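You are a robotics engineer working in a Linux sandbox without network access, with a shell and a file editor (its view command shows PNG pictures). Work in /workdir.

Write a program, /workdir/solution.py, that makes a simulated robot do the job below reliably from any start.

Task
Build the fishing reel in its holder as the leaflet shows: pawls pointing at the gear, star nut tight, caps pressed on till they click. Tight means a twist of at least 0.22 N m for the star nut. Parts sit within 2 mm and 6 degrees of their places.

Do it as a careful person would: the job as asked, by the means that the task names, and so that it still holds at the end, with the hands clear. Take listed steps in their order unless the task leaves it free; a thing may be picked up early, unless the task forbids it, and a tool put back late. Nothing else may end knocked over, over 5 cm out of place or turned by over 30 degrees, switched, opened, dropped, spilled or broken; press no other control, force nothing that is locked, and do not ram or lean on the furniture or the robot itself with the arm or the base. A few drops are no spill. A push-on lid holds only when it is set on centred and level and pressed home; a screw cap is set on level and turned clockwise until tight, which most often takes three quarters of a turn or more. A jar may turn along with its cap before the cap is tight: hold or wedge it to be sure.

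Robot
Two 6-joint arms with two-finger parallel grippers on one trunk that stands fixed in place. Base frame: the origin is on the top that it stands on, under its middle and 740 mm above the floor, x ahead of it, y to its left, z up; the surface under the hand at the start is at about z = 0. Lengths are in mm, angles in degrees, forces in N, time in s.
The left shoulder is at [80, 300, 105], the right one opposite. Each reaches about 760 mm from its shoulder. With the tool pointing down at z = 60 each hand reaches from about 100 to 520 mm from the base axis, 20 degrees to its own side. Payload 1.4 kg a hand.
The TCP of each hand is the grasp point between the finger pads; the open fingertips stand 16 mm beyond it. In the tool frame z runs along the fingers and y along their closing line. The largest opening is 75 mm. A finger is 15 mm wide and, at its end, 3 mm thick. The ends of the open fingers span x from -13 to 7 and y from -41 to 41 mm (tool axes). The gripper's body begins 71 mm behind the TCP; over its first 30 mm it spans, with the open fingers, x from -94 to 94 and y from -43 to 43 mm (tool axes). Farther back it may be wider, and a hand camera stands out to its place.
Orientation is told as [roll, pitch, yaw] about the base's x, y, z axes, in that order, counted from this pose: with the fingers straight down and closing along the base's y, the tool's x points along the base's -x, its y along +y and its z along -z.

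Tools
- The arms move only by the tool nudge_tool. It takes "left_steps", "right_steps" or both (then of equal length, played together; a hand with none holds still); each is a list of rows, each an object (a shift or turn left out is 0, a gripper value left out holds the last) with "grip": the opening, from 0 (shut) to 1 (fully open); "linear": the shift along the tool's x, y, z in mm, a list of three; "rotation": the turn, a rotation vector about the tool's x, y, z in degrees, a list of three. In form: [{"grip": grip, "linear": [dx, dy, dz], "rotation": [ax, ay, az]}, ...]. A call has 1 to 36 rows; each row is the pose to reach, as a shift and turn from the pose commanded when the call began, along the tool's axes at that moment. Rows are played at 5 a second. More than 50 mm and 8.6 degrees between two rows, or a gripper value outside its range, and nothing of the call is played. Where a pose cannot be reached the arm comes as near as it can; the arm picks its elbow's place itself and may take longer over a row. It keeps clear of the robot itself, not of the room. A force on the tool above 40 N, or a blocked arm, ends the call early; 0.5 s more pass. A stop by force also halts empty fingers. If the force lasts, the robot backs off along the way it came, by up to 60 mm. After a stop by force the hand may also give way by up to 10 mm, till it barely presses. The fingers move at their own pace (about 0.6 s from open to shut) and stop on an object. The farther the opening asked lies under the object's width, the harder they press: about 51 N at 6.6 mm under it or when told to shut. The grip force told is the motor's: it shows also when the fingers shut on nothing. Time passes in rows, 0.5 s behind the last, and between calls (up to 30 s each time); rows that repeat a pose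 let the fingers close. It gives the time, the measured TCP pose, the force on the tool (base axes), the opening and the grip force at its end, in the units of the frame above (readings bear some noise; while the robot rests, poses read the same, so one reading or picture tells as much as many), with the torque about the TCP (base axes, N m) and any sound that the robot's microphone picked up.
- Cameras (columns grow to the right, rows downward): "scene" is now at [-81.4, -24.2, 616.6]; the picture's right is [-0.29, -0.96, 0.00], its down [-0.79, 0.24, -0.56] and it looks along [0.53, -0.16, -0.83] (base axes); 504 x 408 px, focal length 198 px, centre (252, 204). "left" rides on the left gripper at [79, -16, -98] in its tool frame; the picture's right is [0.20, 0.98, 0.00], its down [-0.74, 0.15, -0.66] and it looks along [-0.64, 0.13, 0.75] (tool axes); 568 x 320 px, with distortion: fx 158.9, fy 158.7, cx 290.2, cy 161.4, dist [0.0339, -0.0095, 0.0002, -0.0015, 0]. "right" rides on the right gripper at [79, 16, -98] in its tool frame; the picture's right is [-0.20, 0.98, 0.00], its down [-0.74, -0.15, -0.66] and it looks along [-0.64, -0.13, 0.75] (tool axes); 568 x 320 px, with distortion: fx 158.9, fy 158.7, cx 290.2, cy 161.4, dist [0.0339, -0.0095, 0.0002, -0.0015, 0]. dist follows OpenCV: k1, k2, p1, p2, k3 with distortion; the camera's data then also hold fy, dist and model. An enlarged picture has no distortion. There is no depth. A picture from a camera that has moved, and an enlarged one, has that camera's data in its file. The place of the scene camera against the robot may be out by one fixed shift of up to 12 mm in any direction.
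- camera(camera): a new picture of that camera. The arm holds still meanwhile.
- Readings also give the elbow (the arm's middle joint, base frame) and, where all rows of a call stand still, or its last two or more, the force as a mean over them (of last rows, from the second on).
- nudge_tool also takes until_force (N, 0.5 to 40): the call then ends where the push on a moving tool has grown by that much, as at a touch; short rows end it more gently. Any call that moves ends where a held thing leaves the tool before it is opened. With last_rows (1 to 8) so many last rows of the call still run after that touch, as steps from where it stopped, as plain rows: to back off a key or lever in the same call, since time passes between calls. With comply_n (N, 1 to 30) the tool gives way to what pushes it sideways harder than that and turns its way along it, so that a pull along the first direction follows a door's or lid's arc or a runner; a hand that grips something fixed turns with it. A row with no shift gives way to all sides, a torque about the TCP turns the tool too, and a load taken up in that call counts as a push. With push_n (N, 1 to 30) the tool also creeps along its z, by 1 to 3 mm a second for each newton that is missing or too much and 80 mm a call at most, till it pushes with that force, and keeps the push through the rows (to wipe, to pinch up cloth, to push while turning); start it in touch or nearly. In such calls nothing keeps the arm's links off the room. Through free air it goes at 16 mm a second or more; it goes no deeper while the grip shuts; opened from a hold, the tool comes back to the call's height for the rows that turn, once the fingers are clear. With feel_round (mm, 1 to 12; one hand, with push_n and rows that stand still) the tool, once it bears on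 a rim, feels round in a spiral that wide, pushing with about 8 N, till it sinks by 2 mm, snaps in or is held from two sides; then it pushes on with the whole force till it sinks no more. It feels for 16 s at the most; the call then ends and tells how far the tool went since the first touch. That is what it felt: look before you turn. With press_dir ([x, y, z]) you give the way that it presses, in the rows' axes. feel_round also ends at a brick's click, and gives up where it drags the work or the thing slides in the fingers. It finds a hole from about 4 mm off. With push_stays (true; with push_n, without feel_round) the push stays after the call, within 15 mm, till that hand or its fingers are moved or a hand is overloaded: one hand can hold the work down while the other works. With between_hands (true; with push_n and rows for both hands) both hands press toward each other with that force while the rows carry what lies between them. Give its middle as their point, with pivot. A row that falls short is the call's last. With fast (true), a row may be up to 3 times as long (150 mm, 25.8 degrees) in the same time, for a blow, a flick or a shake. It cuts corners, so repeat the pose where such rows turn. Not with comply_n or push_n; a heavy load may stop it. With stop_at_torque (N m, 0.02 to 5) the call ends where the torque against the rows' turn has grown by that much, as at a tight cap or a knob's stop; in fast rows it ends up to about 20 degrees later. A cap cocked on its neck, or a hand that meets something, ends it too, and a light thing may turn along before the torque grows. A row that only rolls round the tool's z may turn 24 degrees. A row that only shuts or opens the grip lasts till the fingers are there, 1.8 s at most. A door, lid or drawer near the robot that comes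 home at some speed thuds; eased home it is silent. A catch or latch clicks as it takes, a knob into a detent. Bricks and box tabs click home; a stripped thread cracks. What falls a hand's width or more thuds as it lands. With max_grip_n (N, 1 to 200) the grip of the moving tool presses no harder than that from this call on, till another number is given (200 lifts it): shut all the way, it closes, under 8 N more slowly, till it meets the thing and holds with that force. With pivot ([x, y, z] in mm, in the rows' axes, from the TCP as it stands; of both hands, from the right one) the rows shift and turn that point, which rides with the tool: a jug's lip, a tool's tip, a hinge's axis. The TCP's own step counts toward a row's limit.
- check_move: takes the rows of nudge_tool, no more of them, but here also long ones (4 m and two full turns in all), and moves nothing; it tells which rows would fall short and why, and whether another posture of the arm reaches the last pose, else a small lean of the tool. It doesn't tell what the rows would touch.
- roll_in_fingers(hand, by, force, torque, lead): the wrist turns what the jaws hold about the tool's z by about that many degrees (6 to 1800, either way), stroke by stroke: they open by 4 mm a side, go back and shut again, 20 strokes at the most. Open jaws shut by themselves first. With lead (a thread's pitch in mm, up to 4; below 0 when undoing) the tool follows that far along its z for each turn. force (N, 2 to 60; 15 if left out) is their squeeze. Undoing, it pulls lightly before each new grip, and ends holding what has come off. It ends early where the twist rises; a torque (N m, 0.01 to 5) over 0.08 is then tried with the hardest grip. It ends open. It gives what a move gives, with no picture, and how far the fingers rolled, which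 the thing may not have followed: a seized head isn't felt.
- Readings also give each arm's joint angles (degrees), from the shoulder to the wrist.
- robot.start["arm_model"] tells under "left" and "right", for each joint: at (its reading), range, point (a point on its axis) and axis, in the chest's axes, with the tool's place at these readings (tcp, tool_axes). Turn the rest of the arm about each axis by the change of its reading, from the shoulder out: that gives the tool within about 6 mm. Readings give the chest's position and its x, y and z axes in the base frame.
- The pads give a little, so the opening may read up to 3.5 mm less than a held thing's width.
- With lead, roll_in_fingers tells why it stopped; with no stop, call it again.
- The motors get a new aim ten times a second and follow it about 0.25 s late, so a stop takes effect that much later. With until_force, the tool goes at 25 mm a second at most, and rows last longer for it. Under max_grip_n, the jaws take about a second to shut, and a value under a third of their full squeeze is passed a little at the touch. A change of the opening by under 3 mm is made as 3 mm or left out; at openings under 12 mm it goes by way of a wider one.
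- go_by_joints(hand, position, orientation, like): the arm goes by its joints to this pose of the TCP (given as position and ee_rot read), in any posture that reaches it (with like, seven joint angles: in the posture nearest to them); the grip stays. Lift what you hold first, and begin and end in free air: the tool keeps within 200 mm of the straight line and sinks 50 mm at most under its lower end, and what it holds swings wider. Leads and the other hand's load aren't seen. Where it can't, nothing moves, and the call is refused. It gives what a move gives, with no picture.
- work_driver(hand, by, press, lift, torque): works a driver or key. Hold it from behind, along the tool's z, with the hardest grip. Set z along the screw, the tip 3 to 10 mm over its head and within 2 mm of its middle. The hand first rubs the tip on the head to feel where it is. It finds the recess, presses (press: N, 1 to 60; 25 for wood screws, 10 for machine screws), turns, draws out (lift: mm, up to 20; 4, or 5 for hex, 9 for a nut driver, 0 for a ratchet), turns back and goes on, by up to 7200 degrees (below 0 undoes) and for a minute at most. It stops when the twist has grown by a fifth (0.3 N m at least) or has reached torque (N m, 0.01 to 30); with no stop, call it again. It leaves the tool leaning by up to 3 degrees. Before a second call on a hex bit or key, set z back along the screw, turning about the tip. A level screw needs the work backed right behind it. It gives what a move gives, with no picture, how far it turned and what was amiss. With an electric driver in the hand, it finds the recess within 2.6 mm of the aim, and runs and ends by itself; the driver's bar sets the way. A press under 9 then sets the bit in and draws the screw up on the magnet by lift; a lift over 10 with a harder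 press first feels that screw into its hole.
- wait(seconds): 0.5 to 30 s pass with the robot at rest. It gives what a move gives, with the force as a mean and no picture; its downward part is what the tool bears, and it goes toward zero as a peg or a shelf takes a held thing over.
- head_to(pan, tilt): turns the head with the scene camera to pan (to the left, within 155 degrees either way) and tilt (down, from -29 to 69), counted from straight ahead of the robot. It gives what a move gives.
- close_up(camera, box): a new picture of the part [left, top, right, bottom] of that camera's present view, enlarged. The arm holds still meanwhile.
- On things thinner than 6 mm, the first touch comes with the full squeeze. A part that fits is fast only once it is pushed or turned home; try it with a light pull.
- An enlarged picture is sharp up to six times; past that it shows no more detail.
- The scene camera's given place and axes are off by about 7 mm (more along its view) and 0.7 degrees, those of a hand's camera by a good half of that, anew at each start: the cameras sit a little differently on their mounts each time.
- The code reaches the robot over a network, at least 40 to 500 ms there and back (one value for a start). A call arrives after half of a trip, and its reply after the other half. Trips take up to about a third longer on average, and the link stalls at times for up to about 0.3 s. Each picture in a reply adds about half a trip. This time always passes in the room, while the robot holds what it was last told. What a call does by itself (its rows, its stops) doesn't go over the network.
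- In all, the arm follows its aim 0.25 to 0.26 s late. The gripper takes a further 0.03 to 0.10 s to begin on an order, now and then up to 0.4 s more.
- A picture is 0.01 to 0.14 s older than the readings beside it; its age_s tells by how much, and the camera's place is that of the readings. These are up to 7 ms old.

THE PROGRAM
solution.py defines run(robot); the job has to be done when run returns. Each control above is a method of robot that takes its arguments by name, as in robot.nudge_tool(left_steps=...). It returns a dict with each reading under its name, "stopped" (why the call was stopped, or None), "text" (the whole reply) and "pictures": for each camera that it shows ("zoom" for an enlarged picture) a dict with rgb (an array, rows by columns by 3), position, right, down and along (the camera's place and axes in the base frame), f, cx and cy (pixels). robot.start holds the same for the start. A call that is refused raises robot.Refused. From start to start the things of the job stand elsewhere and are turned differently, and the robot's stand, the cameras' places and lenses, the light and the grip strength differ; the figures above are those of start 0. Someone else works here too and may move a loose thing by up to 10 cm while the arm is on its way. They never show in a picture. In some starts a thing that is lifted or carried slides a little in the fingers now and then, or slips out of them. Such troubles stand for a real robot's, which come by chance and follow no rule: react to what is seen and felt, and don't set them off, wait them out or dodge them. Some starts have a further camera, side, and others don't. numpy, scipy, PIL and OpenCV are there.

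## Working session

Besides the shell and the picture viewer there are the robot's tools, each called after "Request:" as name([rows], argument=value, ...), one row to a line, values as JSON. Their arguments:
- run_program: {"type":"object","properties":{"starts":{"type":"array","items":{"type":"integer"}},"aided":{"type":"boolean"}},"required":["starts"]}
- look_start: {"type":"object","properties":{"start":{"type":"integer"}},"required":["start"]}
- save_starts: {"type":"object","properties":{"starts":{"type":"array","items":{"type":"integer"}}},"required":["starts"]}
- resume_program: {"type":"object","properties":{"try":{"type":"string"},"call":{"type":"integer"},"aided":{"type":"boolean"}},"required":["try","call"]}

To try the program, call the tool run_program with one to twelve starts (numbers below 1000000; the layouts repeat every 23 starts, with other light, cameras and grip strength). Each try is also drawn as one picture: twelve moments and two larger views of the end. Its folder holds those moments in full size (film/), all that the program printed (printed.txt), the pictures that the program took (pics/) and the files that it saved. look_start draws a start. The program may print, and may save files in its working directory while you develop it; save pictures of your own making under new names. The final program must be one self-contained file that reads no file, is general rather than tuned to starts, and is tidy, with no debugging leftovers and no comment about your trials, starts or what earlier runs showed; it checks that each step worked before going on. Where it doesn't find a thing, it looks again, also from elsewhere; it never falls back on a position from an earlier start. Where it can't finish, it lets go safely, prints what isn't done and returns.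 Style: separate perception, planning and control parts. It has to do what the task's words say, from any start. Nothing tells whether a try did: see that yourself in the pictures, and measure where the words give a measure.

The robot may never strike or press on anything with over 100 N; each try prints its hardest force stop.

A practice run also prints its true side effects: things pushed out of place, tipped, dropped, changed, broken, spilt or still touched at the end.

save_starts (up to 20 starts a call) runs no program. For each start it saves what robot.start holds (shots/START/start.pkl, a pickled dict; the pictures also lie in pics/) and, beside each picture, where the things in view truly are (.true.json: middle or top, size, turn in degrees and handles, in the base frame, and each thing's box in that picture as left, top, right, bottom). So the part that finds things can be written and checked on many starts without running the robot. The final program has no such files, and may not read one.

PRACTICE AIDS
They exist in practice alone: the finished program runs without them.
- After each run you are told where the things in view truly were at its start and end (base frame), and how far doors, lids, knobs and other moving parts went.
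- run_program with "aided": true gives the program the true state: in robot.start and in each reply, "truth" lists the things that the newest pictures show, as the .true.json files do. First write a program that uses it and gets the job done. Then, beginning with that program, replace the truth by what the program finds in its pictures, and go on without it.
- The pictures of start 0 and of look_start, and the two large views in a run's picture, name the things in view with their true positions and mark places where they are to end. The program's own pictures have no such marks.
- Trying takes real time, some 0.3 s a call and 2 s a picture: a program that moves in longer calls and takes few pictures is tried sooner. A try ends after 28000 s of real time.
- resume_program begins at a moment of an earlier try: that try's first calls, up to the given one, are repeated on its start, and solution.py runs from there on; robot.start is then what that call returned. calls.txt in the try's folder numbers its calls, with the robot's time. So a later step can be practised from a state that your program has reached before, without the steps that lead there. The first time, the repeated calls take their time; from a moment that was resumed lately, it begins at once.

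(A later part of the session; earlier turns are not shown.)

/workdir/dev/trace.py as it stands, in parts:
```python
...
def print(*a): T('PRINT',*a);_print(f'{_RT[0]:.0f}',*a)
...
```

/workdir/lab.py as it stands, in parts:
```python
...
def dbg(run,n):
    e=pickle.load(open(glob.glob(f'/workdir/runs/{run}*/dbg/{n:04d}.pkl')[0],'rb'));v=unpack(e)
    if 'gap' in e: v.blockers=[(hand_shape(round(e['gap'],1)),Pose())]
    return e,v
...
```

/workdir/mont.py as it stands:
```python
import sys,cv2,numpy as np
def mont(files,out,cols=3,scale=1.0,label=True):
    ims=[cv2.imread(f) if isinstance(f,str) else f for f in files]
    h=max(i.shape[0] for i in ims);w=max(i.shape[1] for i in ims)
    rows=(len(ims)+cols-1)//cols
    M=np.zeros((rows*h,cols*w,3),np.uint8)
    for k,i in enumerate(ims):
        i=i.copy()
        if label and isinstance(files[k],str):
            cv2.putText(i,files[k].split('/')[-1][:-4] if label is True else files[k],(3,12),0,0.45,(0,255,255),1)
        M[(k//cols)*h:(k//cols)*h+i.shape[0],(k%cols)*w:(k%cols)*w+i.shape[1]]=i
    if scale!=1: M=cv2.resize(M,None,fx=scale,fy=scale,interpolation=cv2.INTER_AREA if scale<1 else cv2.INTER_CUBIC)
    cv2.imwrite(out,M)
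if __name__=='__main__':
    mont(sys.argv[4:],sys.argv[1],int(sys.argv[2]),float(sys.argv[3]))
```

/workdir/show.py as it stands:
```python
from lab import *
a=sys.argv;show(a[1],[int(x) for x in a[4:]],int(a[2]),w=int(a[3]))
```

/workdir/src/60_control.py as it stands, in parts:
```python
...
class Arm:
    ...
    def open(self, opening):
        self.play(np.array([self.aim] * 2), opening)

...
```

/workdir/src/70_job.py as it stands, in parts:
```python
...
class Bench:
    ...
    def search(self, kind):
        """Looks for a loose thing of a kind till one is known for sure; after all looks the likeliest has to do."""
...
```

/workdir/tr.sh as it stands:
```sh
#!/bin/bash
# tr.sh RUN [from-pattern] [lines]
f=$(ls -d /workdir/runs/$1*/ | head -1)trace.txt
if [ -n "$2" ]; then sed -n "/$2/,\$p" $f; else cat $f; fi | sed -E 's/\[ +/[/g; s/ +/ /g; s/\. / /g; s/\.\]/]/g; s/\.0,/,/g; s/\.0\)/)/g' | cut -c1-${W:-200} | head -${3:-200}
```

```bash
cd /workdir && W=150 ./tr.sh 027_start1 "FIT 3" 75 | sed -n '18,75p' | grep -v "holder ok"
```

```text
 321.1 slide [0 0 12] miss [-0.8 0.6 0.5] 0.10 F [0.6 0 -1.3] load z 12.46
 321.1 held #110 gear 0.49 gap 35.60 d [0.6 -0.1 -0.9] [0.1 0.4 0.3] wide 0.49
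 321.1 travel left [[153, 100, 147], [283, -176, 147]]
 321.1 TRUTH ratchet gear (284, -183, 129) 91.00 tilt 1
 327.3 held #111 gear 0.48 gap 35.60 d [0.1 -0 -0.1] [0 0 0.1] wide 0.48
 327.3 follow #113 back plate ok 0.67 723 tool [0.2 -0.5 -0.3] [0.1 0 -0 ] thing [0 0.9] -0.50
 327.3 follow #114 back plate ok 0.64 172 tool [-0.3 0.2 0.1] [-0 -0.1 0 ] thing [0.8 -0.7] -0.00
 327.3 TRUTH ratchet gear (288, -183, 120) 90.00 tilt 1
 328.9 slide [4.5 -0.8 -3.1] miss [-1.7 1.3 -5 ] 0.70 F [1.5 -3.8 -0.1] load z 118.02
 328.9 held #115 gear 0.46 gap 35.60 d [0 0 -0] [-0 0 0] wide 0.47
 328.9 follow #117 back plate ok 0.67 712 tool [0.2 -0.2 -0.3] [0 -0 0] thing [-0.5 0.5] -0.20
 328.9 follow #118 back plate ok 0.57 130 tool [-0.2 0.1 0.1] [-0 -0 0] thing [0.5 -0.3] -0.00
 330.6 slide [1.5 -1 0.9] miss [-1.4 1.2 -1.4] 0.90 F [1.1 -3 2 ] load z 117.20
 330.6 held #119 gear 0.46 gap 35.60 d [0 0 -0] [0 0 0] wide 0.47
 330.6 follow #121 back plate ok 0.67 711 tool [0.1 -0.1 -0.1] [0 0 -0] thing [-0.5 0.5] 0.10
 330.6 follow #122 back plate ok 0.58 130 tool [-0.1 0.1 0.1] [-0 -0 0] thing [0.5 -0.3] -0.00
 330.6 TRUTH ratchet gear (287, -182, 119) 90.00
 332.3 slide [1.4 -0.8 0.7] miss [-1.6 1.7 -1.5] 0.40 F [0.7 -2.3 -0.8] load z 116.50
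 333.3 slide [1.6 -1.6 1.5] miss [-1.5 1.6 -1.8] 0.40 F [-2.1 2.6 -0.4] load z 116.20
 333.3 TRUTH ratchet gear (288, -183, 120) 90.00
 334.3 slide [1.5 -1.6 1.8] miss [-1 0.9 -0.7] 0.30 F [-1.7 4.6 -1.5] load z 117.30
 335.2 slide [1 -0.9 0.7] miss [-0.8 0.7 -0.6] 0.40 F [-1 1.1 1.7] load z 117.43
 336.8 slide [0.7 -0.7 -8.5] miss [-1.8 0.4 8.2] 0.40 F [0.6 -1.2 4 ] load z 117.19
 336.8 TRUTH ratchet gear (288, -183, 122) 90.00
 337.8 slide [1.8 -0.5 2.8] miss [-0.4 1.1 -1.1] 0.40 F [-1.7 1.9 -1.5] load z 118.90
 337.8 held #123 gear 0.47 gap 35.60 d [0 0 -0.1] [-0 0 -0] wide 0.47
 337.8 follow #125 back plate ok 0.69 706 tool [0.2 -0.2 -0.2] [0 0 -0] thing [-0.6 0.5] 0.20
 337.8 follow #126 back plate ok 0.52 134 tool [-0.2 0.2 0.3] [-0 0 -0] thing [0.6 -0.4] -0.00
 337.8 TRUTH ratchet gear (290, -185, 122) 90.00
 339.4 slide [0.6 -0.8 -0.9] miss [-1.4 -1.8 1.2] 0.20 F [1 -3.3 0.1] load z 119.66
 339.4 held #127 gear 0.47 gap 35.60 d [0 -0 -0] [0 0 -0] wide 0.48
 339.4 follow #129 back plate ok 0.68 703 tool [0.3 -0.1 -0.2] [0 0 0] thing [-1.5 -0.3] -0.20
 339.4 follow #130 back plate ok 0.54 128 tool [-0.1 0.2 0.2] [-0 -0 -0] thing [0.7 -0.6] -0.00
 339.4 TRUTH ratchet gear (290, -184, 121) 90.00
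 341.0 slide [-0.4 0.1 -1.5] miss [0.1 -0.2 0.3] 0.20 F [1.2 -3 0.2] load z 118.32
 341.0 TRUTH ratchet gear (291, -187, 121) 90.00 tilt 1
 342.8 slide [-0.1 0.1 -9.3] miss [1.5 -3.2 9.3] 1.40 F [1.2 -2.4 1.8] load z 118.15
 342.8 TRUTH ratchet gear (289, -183, 122) 90.00
 343.7 slide [-1.4 3 2 ] miss [-0.5 0.7 -1 ] 0.30 F [-2.8 4.3 -2.3] load z 119.06
 343.7 held #131 gear 0.47 gap 35.60 d [0 0 -0] [0 0.2 0 ] wide 0.47
 343.7 follow #133 back plate ok 0.67 702 tool [0.2 -0.2 -0.2] [0 0 0] thing [-0.5 0.7] -0.10
 343.7 follow #134 back plate ok 0.51 128 tool [-0.2 0.2 0.3] [-0 0 -0] thing [0.6 -0.5] 0.00
 343.7 TRUTH ratchet gear (290, -185, 121) 90.00
 345.4 slide [-0.1 -0.6 -1 ] miss [0.7 -1.1 0.9] 0.30 F [2.1 -3.3 0.9] load z 119.42
 345.4 held #135 gear 0.47 gap 35.60 d [0.1 -0 -0 ] [0 0 0] wide 0.47
 345.4 follow #137 back plate ok 0.69 705 tool [0.2 -0.2 -0.2] [0 0 0] thing [-0.6 0.6] 0.00
 345.4 follow #138 back plate ok 0.51 126 tool [-0.1 0.1 0.2] [-0 -0 -0] thing [0.5 -0.4] -0.00
 345.4 TRUTH ratchet gear (289, -184, 121) 90.00
 347.0 slide [-1.3 1.6 -1.1] miss [0.6 -0.6 0.3] 0.20 F [0.8 -2.7 0.8] load z 118.29
 347.0 TRUTH ratchet gear (288, -181, 119) 90.00 tilt 1
 348.0 slide [-0.5 0.6 -0.3] miss [-1 3.1 -2.1] 0.60 F [-0.5 1.6 -1.8] load z 115.94
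```

```bash
cd /workdir && python3 show.py 027_start1 2 760 115 117 118 130
```

```text
(no output)
```

View /workdir/v/a.png

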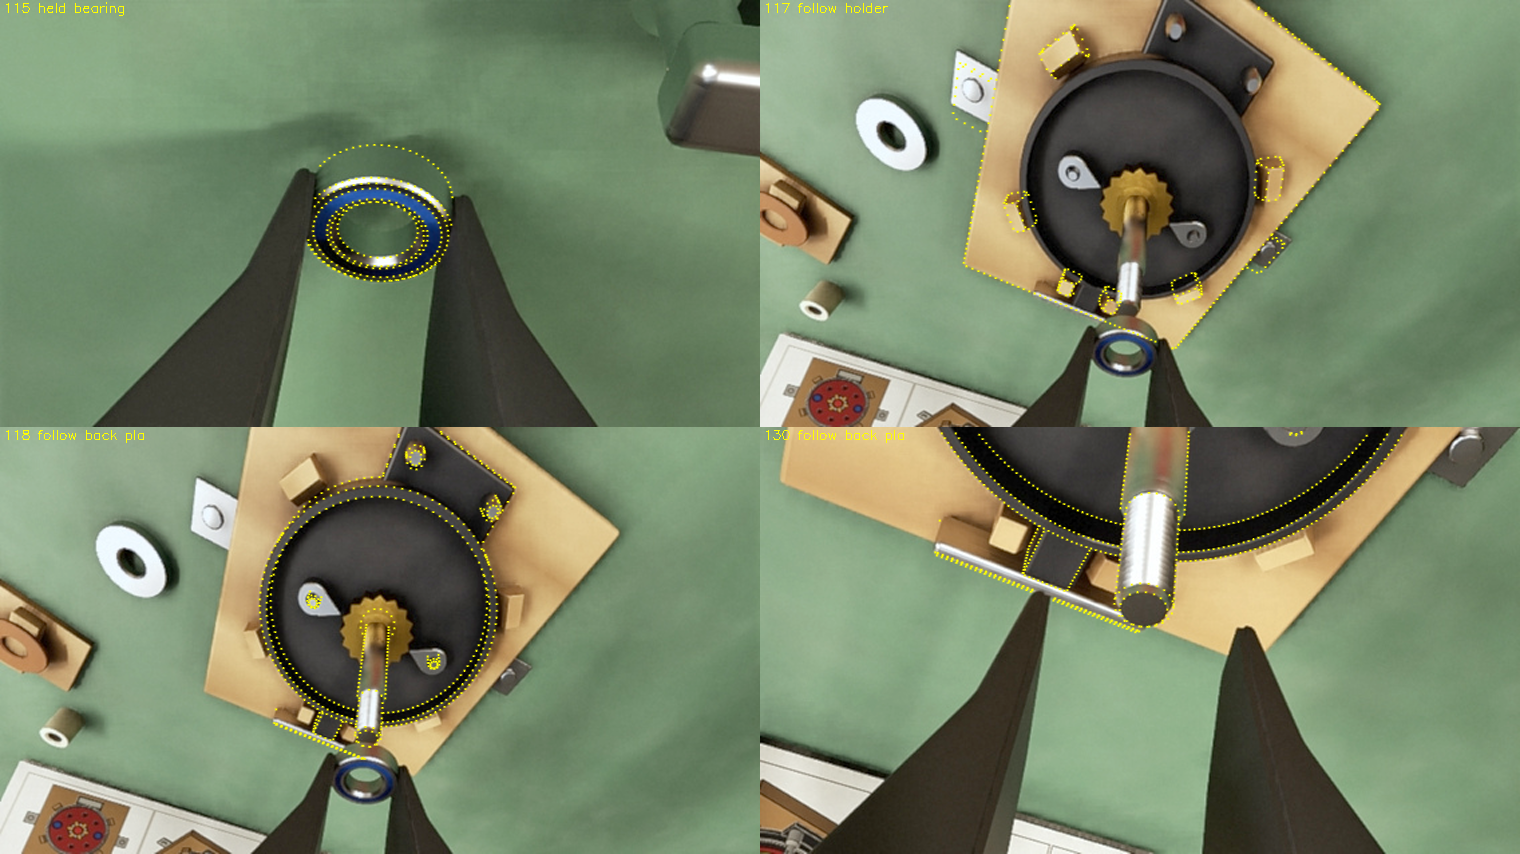

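```bash
cd /workdir && sed -i "s#runs/{run}\*/#runs/{run}/#g" lab.py && sed -i 's#ls -d /workdir/runs/$1\*/#ls -d /workdir/runs/$1/#' tr.sh && python3 show.py 027_start1 2 700 115 117 118 130
```

```text
(no output)
```

View /workdir/v/a.png

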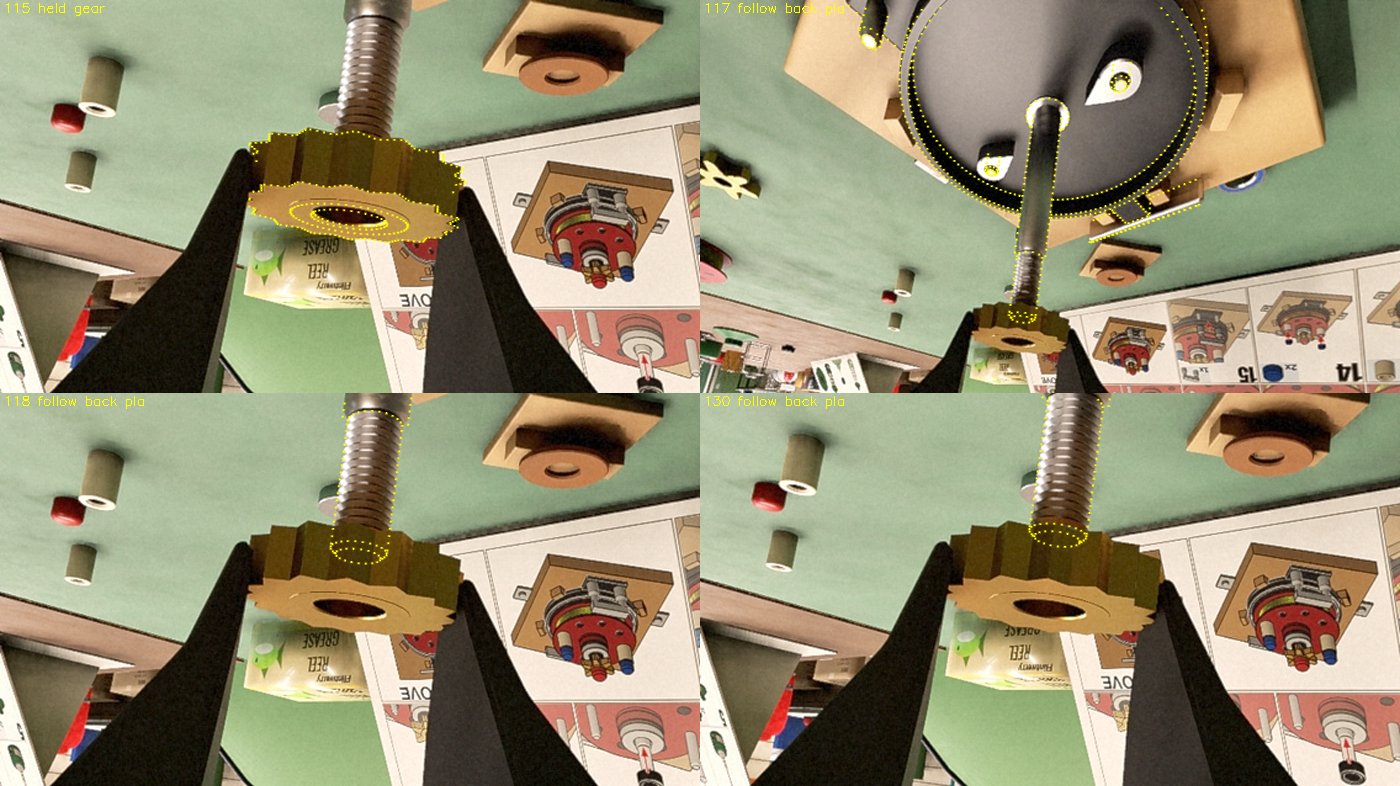

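```bash
cd /workdir && sed -n '/^def gear_shape/,/^def cap_shape/p' src/25_parts.py | head -60; cat > ins.py <<'E'
import re,sys,glob
for f in sorted(glob.glob(f'runs/{sys.argv[1]}_start*/trace.txt')):
    L=open(f).read().split('\n');out=[];cur=None
    for l in L:
        if 'PICK' in l:
            m=re.search(r'PICK (\w+) ([a-z ]+) \[.* r (\d+) way (-?\d+) lean (-?\d+)',l);cur=dict(s=m[1][0],k=m[2][:7],r=m[3],lean=m[5],n=0,d=None);out.append(cur)
        if cur and ' held ' in l:
            d=re.search(r' d \[([^\]]*)\]',l)[1].split()
            if cur['d'] is None: cur['d']=[0,0,0]
            cur['d']=[round(a+float(b),1) for a,b in zip(cur['d'],d)];cur['n']+=1
        if cur and 'SET_DOWN' in l: cur['k']+='*'
    print(f.split('/')[1][4:],'; '.join(f"{c['s']} {c['k']} L{c['lean']} n{c['n']} {c['d'] and (c['d'][0],c['d'][2])}" for c in out))
E
python3 ins.py 027
```

```text
def gear_shape():
    teeth = np.array([(16.85 if k % 2 else 19.25) * heading(11.25 * k) for k in range(32)])
    return Shape([Lines(teeth + 8.3 * UP, True), Lines(teeth, True, 0.6),
                  Lathe([(16.85, 0), (16.85, 8.3)], [(6.2, 0), (6.2, 8.3)], weight=0),
                  Lathe([(10, 8.3), (10, 9)], [(6.2, 8.3), (6.5, 9)], [(6.5, 9, 1.5), (6.15, 8.5, 1), (10, 9, 0.2)])])


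def nut_shape():
    arm = np.array([(9, -4.4, 0), (20.3, -2.35, 0), (22, 0, 0), (20.3, 2.35, 0), (9, 4.4, 0)])
    hub = Lathe([(10.7, 0), (10.7, 11)], [(5.5, 0), (5.5, 11)], [(5.5, 11, 2), (10.7, 11, 0.4), (10.7, 0, 0.5)])
    return Shape([hub] + [Block.prism((arm @ rot_z(60 * k).T)[:, :2], 1.5, 10.5, show="top bottom") for k in range(6)])


def washer_shape(z=0.0):
    rings = [(17, z + 3, 1), (17, z, 0.5), (6.6, z + 3, 1.5), (6.6, z, 0.7)]
    return Shape([Lathe([(17, z), (17, z + 3)], [(6.6, z), (6.6, z + 3)], rings)])


def cap_shape(radius):
start0 r back pl L10 n4 (-0.7, 0.1); r pawl L3 n5 (-0.3, 0.7); r pawl L3 n5 (0.6, 0.5); r gear L10 n0 None; r gear L10 n0 None; r gear L10 n0 None; r gear L10 n0 None; r gear L10 n0 None
start1 r back pl L10 n4 (-0.2, -0.3); r pawl L3 n5 (0.4, 1.0); l pawl* L10 n2 (-0.7, 1.0); l pawl* L10 n2 (-0.8, 0.8); l pawl L38 n7 (0.9, -0.3); l gear L38 n54 (3.3, -4.9)
start12 l back pl*********** L44 n1 (0.1, 3.0)
start13 l back pl L3 n4 (1.4, -0.5); l pawl L10 n5 (-1.1, 0.5); l pawl* L17 n2 (-3.8, 1.1); l pawl L10 n5 (-4.3, 0.8); l gear L24 n4 (0.8, -0.3); l bearing L10 n4 (-0.5, 0.5); l spool L10 n4 (0.1, 0.3); l bearing L10 n4 (0.3, 0.4); l cork wa L10 n4 (0.7, -1.5); l pressur L10 n4 (0.0, 0.7); l sleeve L24 n0 None; l sleeve L24 n0 None; l sleeve L24 n0 None; l sleeve L24 n0 None; l sleeve L24 n0 None; l sleeve L24 n0 None; l sleeve L24 n0 None; l sleeve L24 n0 None; l sleeve L24 n0 None; l sleeve L24 n0 None
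start15 r back pl L10 n4 (0.0, -0.1); r pawl L10 n0 None; r pawl** L24 n2 (0.2, 0.6); l pawl* L10 n2 (0.1, 0.7)Traceback (most recent call last):
  File "/workdir/ins.py", line 8, in <module>
    d=re.search(r' d \[([^\]]*)\]',l)[1].split()
      ~~~~~~~~~~~~~~~~~~~~~~~~~~~~~~~^^^
TypeError: 'NoneType' object is not subscriptable
```

```bash
cd /workdir && sed -i "s/' held ' in l/' held #' in l/" ins.py && python3 ins.py 027 | sed -n '6,20p' | cut -c1-700; echo; python3 ins.py 025 | cut -c1-600;  W=150 ./tr.sh 027_start7 "FIT 3" 200 | grep -v "holder ok" | sed -n '/held/,$p' | sed -n '1,200p' | grep -E "held|TRUTH|PICK|slide" | sed -n '12,44p'
```

```text
start17 r back pl L10 n4 (-0.1, -0.3); r pawl L3 n2 (0.4, 0.7); l pawl L10 n0 None
start2 l back pl L10 n4 (-0.2, -0.6); l pawl L3 n5 (-0.2, 1.0); l pawl* L17 n1 (-0.6, 1.0); l pawl L38 n5 (-2.8, 2.2); l gear L17 n4 (0.0, 0.2); l bearing L10 n4 (-0.4, 0.9)
start4 l back pl* L70 n2 (19404.0, -35856.8); l back pl L10 n4 (-0.2, -0.3); l pawl L3 n5 (1.5, 0.8); l pawl L38 n5 (0.1, 0.6); l gear L24 n4 (-0.2, 0.8); l bearing L10 n4 (0.9, 0.4)
start5 r back pl L10 n4 (-0.8, 0.0); r pawl L10 n5 (0.2, 0.4); r pawl L17 n5 (-1.8, 1.3); r gear L10 n4 (-0.4, 0.3); r bearing L10 n4 (0.7, 0.2); r spool L17 n4 (0.1, 0.8); r bearing L10 n4 (0.3, 0.4); r cork wa L24 n8 (-0.2, -0.6); r pressur* L44 n3 (-1.3, 0.8)
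start6 l back pl L3 n4 (0.3, -0.4); l pawl L3 n5 (1.0, 0.5); l pawl L3 n5 (-0.2, 0.9); l gear L10 n4 (-0.1, 0.6); l bearing L10 n4 (-0.3, 0.6); l spool L38 n4 (0.9, 1.1); l bearing L24 n4 (0.7, 0.2); l cork wa L10 n4 (-0.3, 0.5); l pressur L10 n4 (0.9, 1.0); r sleeve L17 n4 (0.3, 0.3); r star nu L17 n4 (1.1, 0.6)
start7 l back pl* L62 n2 (40207.6, -42832.6); l back pl L10 n4 (0.9, -0.7); l pawl L17 n5 (0.4, 1.0); l pawl* L44 n2 (2.1, -0.4); l pawl L10 n5 (-1.3, 0.8); l gear* L44 n94 (3.9, 0.1)
start9 l back pl* L10 n131 (-6.4, 0.2)

start24 r back pl L10 n4 (-0.4, -0.5); r pawl L24 n5 (-0.3, 1.2); r pawl L10 n5 (-1.0, 4.9); r gear L10 n4 (0.8, -0.1); r bearing L10 n4 (0.8, 0.4); r spool L10 n4 (0.4, 1.2); r bearing L10 n4 (1.7, 0.7); r cork wa L10 n4 (-0.1, 0.9); r pressur L10 n4 (-0.6, 1.0); r sleeve L3 n4 (0.9, 0.2); r star nu L10 n4 (-0.8, 0.6)
start28 r back pl L10 n4 (0.1, -0.1); r pawl L10 n5 (0.4, 0.6); r pawl L17 n5 (-0.3, 1.2); r gear L10 n4 (0.5, -0.3); r bearing L10 n4 (0.3, 0.2); r spool L17 n4 (0.0, 0.3); r bearing L10 n4 (-0.3, 0.5); r cork wa L24 n4 (0.3, 0.4)
start3 r back pl L10 n4 (-0.3, -0.2); r pawl L17 n5 (-1.2, 1.4); l pawl L24 n5 (-1.5, 1.9); l gear L31 n4 (-0.2, -0.1); l bearing L31 n8 (-1.5, 2.0); r spool L10 n4 (0.5, 0.5); r bearing L24 n4 (2.4, 0.2); r cork wa L10 n4 (-0.7, 0.9); r pressur L10 n4 (-0.3, 0.5); r sleeve L10 n4 (-0.7, 1.1); r star nu L10 n4 (0.5, 0.5)
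start8 r back pl L10 n4 (0.2, 0.2); r pawl L24 n5 (-0.3, 1.2); r pawl L-8 n5 (-2.3, 5.0); r gear L17 n4 (0.7, -0.2); r bearing L31 n8 (1.2, 0.4); r spool L10 n4 (0.0, 1.0); r bearing L10 n4 (0.6, 0.2); r cork wa L10 n4 (-0.6, 1.3); r pressur L10 n4 (-0.5, 1.1); r sleeve L3 n4 (0.0, 0.6); r star nu L10 n4 (-1.9, 2.6); r spindle L10 n4 (-1.2, 1.8); r handle L10 n5 (-0.4, -0.3); r handle L10 n5 (-0.7, 0.5)
 370.5 TRUTH ratchet gear (366, 166, 121) -91.00 tilt 1
 371.4 slide [2.2 -0.7 0.2] miss [1 0.9 0.3] 0.20 F [-1.1 -1.6 -0.2] load z 118.31
 372.4 slide [-1 -0.9 -0.3] miss [-0.1 -0.4 0.5] 0.20 F [1.4 0 -0.3] load z 118.52
 372.4 TRUTH ratchet gear (372, 163, 121) -91.00 tilt 3
 374.2 slide [0.1 0.4 -9.5] miss [6.4 -2.8 9.3] 2.00 F [-0.2 1.2 3.5] load z 118.06
 374.2 TRUTH ratchet gear (365, 166, 121) -91.00
 375.1 slide [-6.1 2.6 2.1] miss [-0.4 0.4 -1.5] 0.20 F [-0.2 0.8 -1.2] load z 118.53
 375.1 held #122 gear 0.36 gap 34.50 d [-0.1 0 0.1] [-0.1 -0 -0 ] wide 0.41
 375.1 TRUTH ratchet gear (365, 163, 121) -92.00 tilt 1
 376.8 slide [1 -1.7 0.1] miss [-1 -0.4 -0.5] 0.30 F [-1.1 0.3 -0.3] load z 117.99
 376.8 held #126 gear 0.37 gap 34.50 d [-0.1 -0 0.1] [-0.1 0 -0.2] wide 0.41
 376.8 TRUTH ratchet gear (366, 163, 121) -93.00
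 378.4 slide [0.9 1.4 -0.1] miss [0.8 -1.2 -0 ] 0.10 F [-2.3 0 -0.1] load z 117.99
 378.4 TRUTH ratchet gear (366, 163, 121) -93.00 tilt 1
 379.3 slide [-0.8 1.2 0 ] miss [0.2 -0.7 0.5] 0.20 F [1 -1.5 1.3] load z 118.49
 379.3 TRUTH ratchet gear (365, 165, 121) -93.00 tilt 1
 380.3 slide [-0.2 0.6 -0.5] miss [-0.9 0.8 0.7] 0.30 F [0.6 -0.4 1.1] load z 118.63
 380.3 TRUTH ratchet gear (366, 164, 121) -93.00 tilt 1
 381.2 slide [0.9 -0.8 -0.6] miss [0.8 -0.4 -0.1] 0.20 F [-1.2 0.9 0 ] load z 117.89
 381.2 TRUTH ratchet gear (372, 161, 121) -93.00 tilt 2
 382.8 slide [-0.8 0.4 -8.9] miss [5.8 -3.3 9.4] 1.80 F [0.2 -1.6 3.7] load z 118.17
 382.8 TRUTH ratchet gear (364, 166, 122) -93.00
 383.8 slide [-5.5 3.1 2 ] miss [-1.8 1 -0.5] 0.70 F [-0.3 0.6 -1.6] load z 119.55
 383.8 held #130 gear 0.37 gap 34.50 d [-0.1 0 0.1] [-0.1 0.1 -0 ] wide 0.42
 383.8 TRUTH ratchet gear (364, 166, 123) -93.00 tilt 1
 385.4 slide [0.2 -0.7 -0.9] miss [-0.9 0.1 2.6] 0.20 F [1.8 -0.5 -0.2] load z 121.08
 385.4 held #134 gear 0.36 gap 34.50 d [-0.1 0 0.1] [0 -0 0] wide 0.42
 385.4 TRUTH ratchet gear (363, 166, 121) -93.00
 387.0 slide [0.3 -0.9 -3 ] miss [-1 1.1 -0.2] 0.30 F [0.6 0.4 0.8] load z 117.88
 387.0 TRUTH ratchet gear (364, 166, 121) -93.00
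 387.9 slide [0.9 -1 0.1] miss [-0.4 0.6 -0.8] 0.20 F [-1.1 1 0.5] load z 117.27
 387.9 TRUTH ratchet gear (364, 165, 121) -93.00
 388.9 slide [0.4 -0.6 0.7] miss [-0.5 0.2 -0.6] 0.20 F [-1.3 1.1 -0.9] load z 117.46
```

```bash
cd /workdir && grep -c SLID runs/027_start*/trace.txt | tr '\n' ' '; grep -h SLID runs/027_start*/trace.txt | cut -c1-150 | head -20; W=150 ./tr.sh 027_start9 "FIT 0" 52 | sed -n '5,60p'
```

```text
runs/027_start0/trace.txt:0 runs/027_start1/trace.txt:1 runs/027_start12/trace.txt:0 runs/027_start13/trace.txt:0 runs/027_start15/trace.txt:0 runs/027_start17/trace.txt:0 runs/027_start2/trace.txt:0 runs/027_start4/trace.txt:0 runs/027_start5/trace.txt:1 runs/027_start6/trace.txt:0 runs/027_start7/trace.txt:0 runs/027_start9/trace.txt:0  429.9   held #215 gear 0.50 gap 35.60 d [ 0.5  0.  -0.7] [0.1 2.6 0.4] SLID from 0.34
 647.8   held #220 cork washer 0.52 gap 32.50 d [-0.2 -0.4 -0.4] [ 0.3  3.6 -0.1] SLID from 0.38
 96.6 follow #21 back plate ok 0.49 832 tool [-2.1 -0.8 0.8] [-0 0.1 0.3] thing [2.4 1 ] -0.20
 96.6 round #22 ['holder 0.69 [358.5 166.3]', 'back plate 0.45 [293.6 384.9]', 'pawl 0.31 [321 316.6]'] err [-0 -0.2 0 2.6 -1.3 2.6 9.2 0.4 -1.7]
 96.6 plan back plate ('left', np.float64(0.6), 10)
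 96.6 PICK left back plate [293.6 384.9 0 ] r 248 way -12 lean 10 spare 6.00
 96.6 travel left [[291, 384, 124]]
 100.2 follow #23 back plate ok 0.50 1097 tool [-0.3 0.2 0.2] [0.1 0 -0 ] thing [0.9 -0.8] -0.60
 102.3 slide [1.7 0.5 -27.8] miss [-0.2 0.3 -1 ] 0.20 F [-0.6 0.8 1.3] tip z 78.06
 102.3 follow #24 back plate ok 0.49 1145 tool [0.1 -0.3 -0.1] [0.1 0 0 ] thing [-0 0.2] -1.10
 104.4 slide [-0 0.3 -29 ] miss [1.1 -0.5 0.5] 0.10 F [-0.6 0.1 1 ] tip z 49.43
 105.4 slide [-1.1 0.4 -4.5] miss [-0.2 0.6 -0.2] 0.20 F [-0.7 0.1 0.6] tip z 44.77
 105.4 TRUTH reel back plate (292, 388, 49) 36.00
 106.8 closed 11.00 60.20
 106.8 TRUTH reel back plate (293, 389, 61) 36.00
 108.2 slide [0 0 12] miss [1.4 0.4 0.7] 0.40 F [0 0.1 -2.8] load z 12.74
 108.2 held #25 back plate 0.41 gap 11.00 d [-0.1 -0.1 -0.1] [-0.2 -0 -1.9] wide 0.41
 108.2 travel left [[293, 385, 135], [356, 165, 135], [356, 165, 106]]
 108.2 TRUTH reel back plate (359, 171, 99) 44.00 tilt 1
 113.3 held #26 back plate 0.41 gap 11.00 d [-0.2 0 0.1] [-0 -0 0.1] wide 0.40
 113.3 follow #27 holder ok 0.64 311 tool [2.3 2.2 1.1] [0.2 -0.2 -0.2] thing [-0.7 -0.9] 0.20
 113.3 TRUTH reel back plate (355, 167, 88) 45.00 tilt 1
 115.3 slide [-4.5 -2.6 -13.6] miss [1.2 -1.6 2.8] 0.80 F [1.3 -0.2 -0.6] load z 39.83
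 115.3 held #28 back plate 0.39 gap 11.00 d [0 0 0] [-0 0 -0.1] wide 0.37
 115.3 follow #29 holder ok 0.65 349 tool [-0.4 0.1 0.1] [0.1 -0 -0 ] thing [0 -0] 0.00
 115.3 TRUTH reel back plate (356, 167, 84) 45.00
 116.9 slide [-0.6 1.4 -7.4] miss [1.3 0.1 3.3] 0.50 F [-0.5 0.4 0.1] load z 35.77
 116.9 held #30 back plate 0.40 gap 11.00 d [0.1 0 -0 ] [-0.1 0 -0.3] wide 0.38
 116.9 follow #31 holder ok 0.60 358 tool [-0.5 -0.6 0.6] [-0 0 -0] thing [0.1 0.2] 0.10
 116.9 TRUTH reel back plate (355, 168, 79) 45.00
 118.5 slide [-0.6 0.6 -4.3] miss [0.4 -0.7 -0.2] 0.20 F [1.5 -1 0.4] load z 31.84
 118.5 TRUTH reel back plate (355, 167, 79) 44.00
 119.5 slide [-0.4 0.7 0.2] miss [0.1 -1.3 0.3] 0.30 F [1 -1.1 -1.8] load z 32.33
 120.5 slide [-0.1 1.2 -0.3] miss [-0.3 -0.5 0.2] 0.20 F [2.1 -1 -0.5] load z 32.21
 121.5 slide [0.3 0.5 -0.2] miss [0 -0 -0.2] 0.10 F [-2.1 0.3 -1.5] load z 31.82
 121.5 TRUTH reel back plate (355, 168, 78) 44.00 tilt 1
 123.1 slide [0 0 -8.8] miss [0.7 0 7.3] 0.80 F [0.3 0.4 4.7] load z 30.30
 123.1 TRUTH reel back plate (353, 169, 81) 44.00
 124.1 slide [-0.5 -0.1 3.7] miss [-1.4 0.3 -0.3] 0.10 F [-3.2 1.7 -2.6] load z 33.75
 124.1 held #32 back plate 0.40 gap 11.00 d [-0 -0.1 0 ] [0.1 -0 0.1] wide 0.40
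 124.1 follow #33 holder ok 0.70 352 tool [0.2 -0.6 -0.3] [-0.1 -0.1 -0 ] thing [0 0.1] 0.10
 124.1 TRUTH reel back plate (355, 169, 81) 44.00
 125.7 slide [1.2 0.4 -1 ] miss [0.9 0.3 1.3] 0.30 F [-1.6 0.5 -1.9] load z 33.77
 125.7 held #34 back plate 0.40 gap 11.00 d [0 0 -0] [0 -0 0.1] wide 0.38
 125.7 follow #35 holder ok 0.66 378 tool [-0.4 -0.4 -0.1] [-0 0 -0] thing [0.1 0.2] 0.10
 125.7 TRUTH reel back plate (355, 169, 79) 45.00
 127.4 slide [-0.3 0.3 -1.7] miss [0.5 -0.5 -0.6] 0.30 F [1.1 0.7 -1 ] load z 31.40
 128.4 slide [-0.4 0.4 0.6] miss [-0 -0.1 -0.5] 0.10 F [-1.1 0.8 -0.5] load z 31.53
 128.4 TRUTH reel back plate (356, 169, 78) 45.00 tilt 1
 130.0 slide [0.1 0.1 -8.5] miss [1.4 -0.6 7.2] 0.80 F [-0.1 1 4.9] load z 30.21
```

```bash
cd /workdir && python3 show.py 027_start9 2 700 22 24 26 27; grep -E "holder" runs/027_start9/trace.txt | head -8 | cut -c1-200; sed -n '/^def holder_shape/,/^def pawl_shape/p' src/25_parts.py
```

```text
   0.0 scene ['leaflet 0.89 [ 554 -114]', 'holder 0.69 [358 166]', 'washer re 0.52 [434  20]', 'cork wash 0.52 [434  20]', 'washer re 0.37 [-57 328]', 'star nut 0.58 [ 201 -129]', 'pressure  0.82 [106
   0.0   follow #3 holder ok 0.68 437 tool [-1.   0.2  1.7] [-1.3  2.1 -1.5] thing [ 1.6 -1.9] 2.10
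   0.0  round #10 ['holder 0.69 [360.4 164.8]', 'back plate 0.45 [291.2 383.9]', 'handle cap 0.73 [506.1 121.7]', 'bearing 0.67 [430.  330.4]', 'cork washer 0.52 [436.5  19.8]', 'line guard 0.48 [497.
  46.6   follow #11 holder ok 0.73 214 tool [0.6 0.  0.6] [-0.8 -3.5  0.2] thing [-0.3 -0.2] -2.90
  46.6  round #17 ['holder 0.69 [360.1 164.6]', 'handle 0.73 [ 290.1 -212.5]', 'sleeve 0.72 [335.7 -91. ]', 'washer rest 0.52 [435.3  18.9]', 'cork washer 0.52 [435.2  18.6]'] err [  0.1  -0.1  -0.1  
  56.0 scene ['leaflet 0.89 [ 554 -114]', 'holder 0.69 [360 164]', 'pressure  0.82 [106 -55]', 'spindle c 0.76 [  33 -103]', 'back plat 0.45 [291 383]', 'spool 0.72 [166  74]', 'bearing 0.67 [429 330]
  96.6   follow #20 holder ok 0.63 119 tool [ 0.9 -1.8 -2.4] [-0.2  0.2  0.1] thing [-1.6  1.7] 1.00
  96.6  round #22 ['holder 0.69 [358.5 166.3]', 'back plate 0.45 [293.6 384.9]', 'pawl 0.31 [321.  316.6]'] err [-0.  -0.2  0.   2.6 -1.3  2.6  9.2  0.4 -1.7]
def holder_shape():
    solids = [Block.box(-80, 80, -85, 95, 0, HOLDER_TOP)]
    solids += [Block.box(80 * s, 100 * s, -7, 17, 0, 4, weight=0.3) for s in (-1, 1)]
    for direction in (35, 145, 215, 325):
        solids += guide_block(rot_z(direction), 61.3, 72, (-8, 8), 65)
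    for sign in (-1, 1):
        solids += guide_block(np.diag([sign, 1, 1]), 8.7, 20, (65.5, 76.2), 12)
    return Shape(solids)


def plate_shape():
    dish = Lathe([(60, 0), (60, 15.2)], [(56.65, 5.5), (56.65, 15.2)],
                 [(60, 0, 1), (60, 15.2, 1), (56.65, 15.2, 0.6), (56.65, 5.5, 0.3)])
    spindle = Lathe([(6, 5.5), (6, 72.7), (5, 72.7), (5, 97), (4, SPINDLE_TOP)], weight=1.5,
                    rings=[(9.05, 6.8, 1), (5, 72.7, 0.7), (5, 97, 0.5), (4, SPINDLE_TOP, 1.5)])
    pins = [pin(3.0, 1.0, 5.5, PAWL_PIN_TOP, (s * PAWL_PIN, 0)) for s in (-1, 1)]
    pins += [pin(3.45, 1.35, 4.6, GUARD_PIN_TOP, (s * 18, GUARD_PINS)) for s in (-1, 1)]
    lug, stem = Block.box(-25.7, 25.7, -76.9, -54, 0, 4.6), Block.box(-7, 7, 58, 81, 0, 12.2)
    return Shape([dish, spindle, lug, stem, Bar(-34, 34, 81, 84.6, 0, 15, 1.6, 0.7)] + pins)


def spool_shape():
    body = Lathe([(54, 0), (54, 3), (46, 3), (46, 20.5), (54, 20.5), (54, 23.65), (17.9, 23.65), (17.9, 36)],
                 [(6.4, 0), (6.4, 27.7), (12.5, 27.7), (12.5, 34.8), (13.7, 36)],
                 [(54, 0, 1), (54, 23.65, 1), (17.9, 23.65, 0.5), (17.6, 36, 1.5), (13.7, 36, 1.5),
                  (12.5, 27.7, 0.7), (6.4, 27.7, 1)])
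    pins = [pin(3.95, 1.3, 23.65, HANDLE_PIN_TOP, (s * HANDLE_PIN, 0)) for s in (-1, 1)]
    dots = [Lathe([], at=38.24 * heading(a), rings=[(4.85, 23.65, 0.7)]) for a in (45, 90, 135, 225, 270, 315)]
    return Shape([body] + pins + dots, Shape(pins + dots))


def guard_shape():
    legs = [Lathe([(7, 0), (7, 15.6), (4.45, 15.6), (4.45, 32.4)], rings=[(7, 0, 0.5), (7, 15.6, 1)], at=(s * 18, 0))
            for s in (-1, 1)]
    return Shape([Bar(-22.8, 22.8, -5.9, 5.9, 32.3, 41, 1.65, 1.5)] + legs)


def pawl_shape():
```

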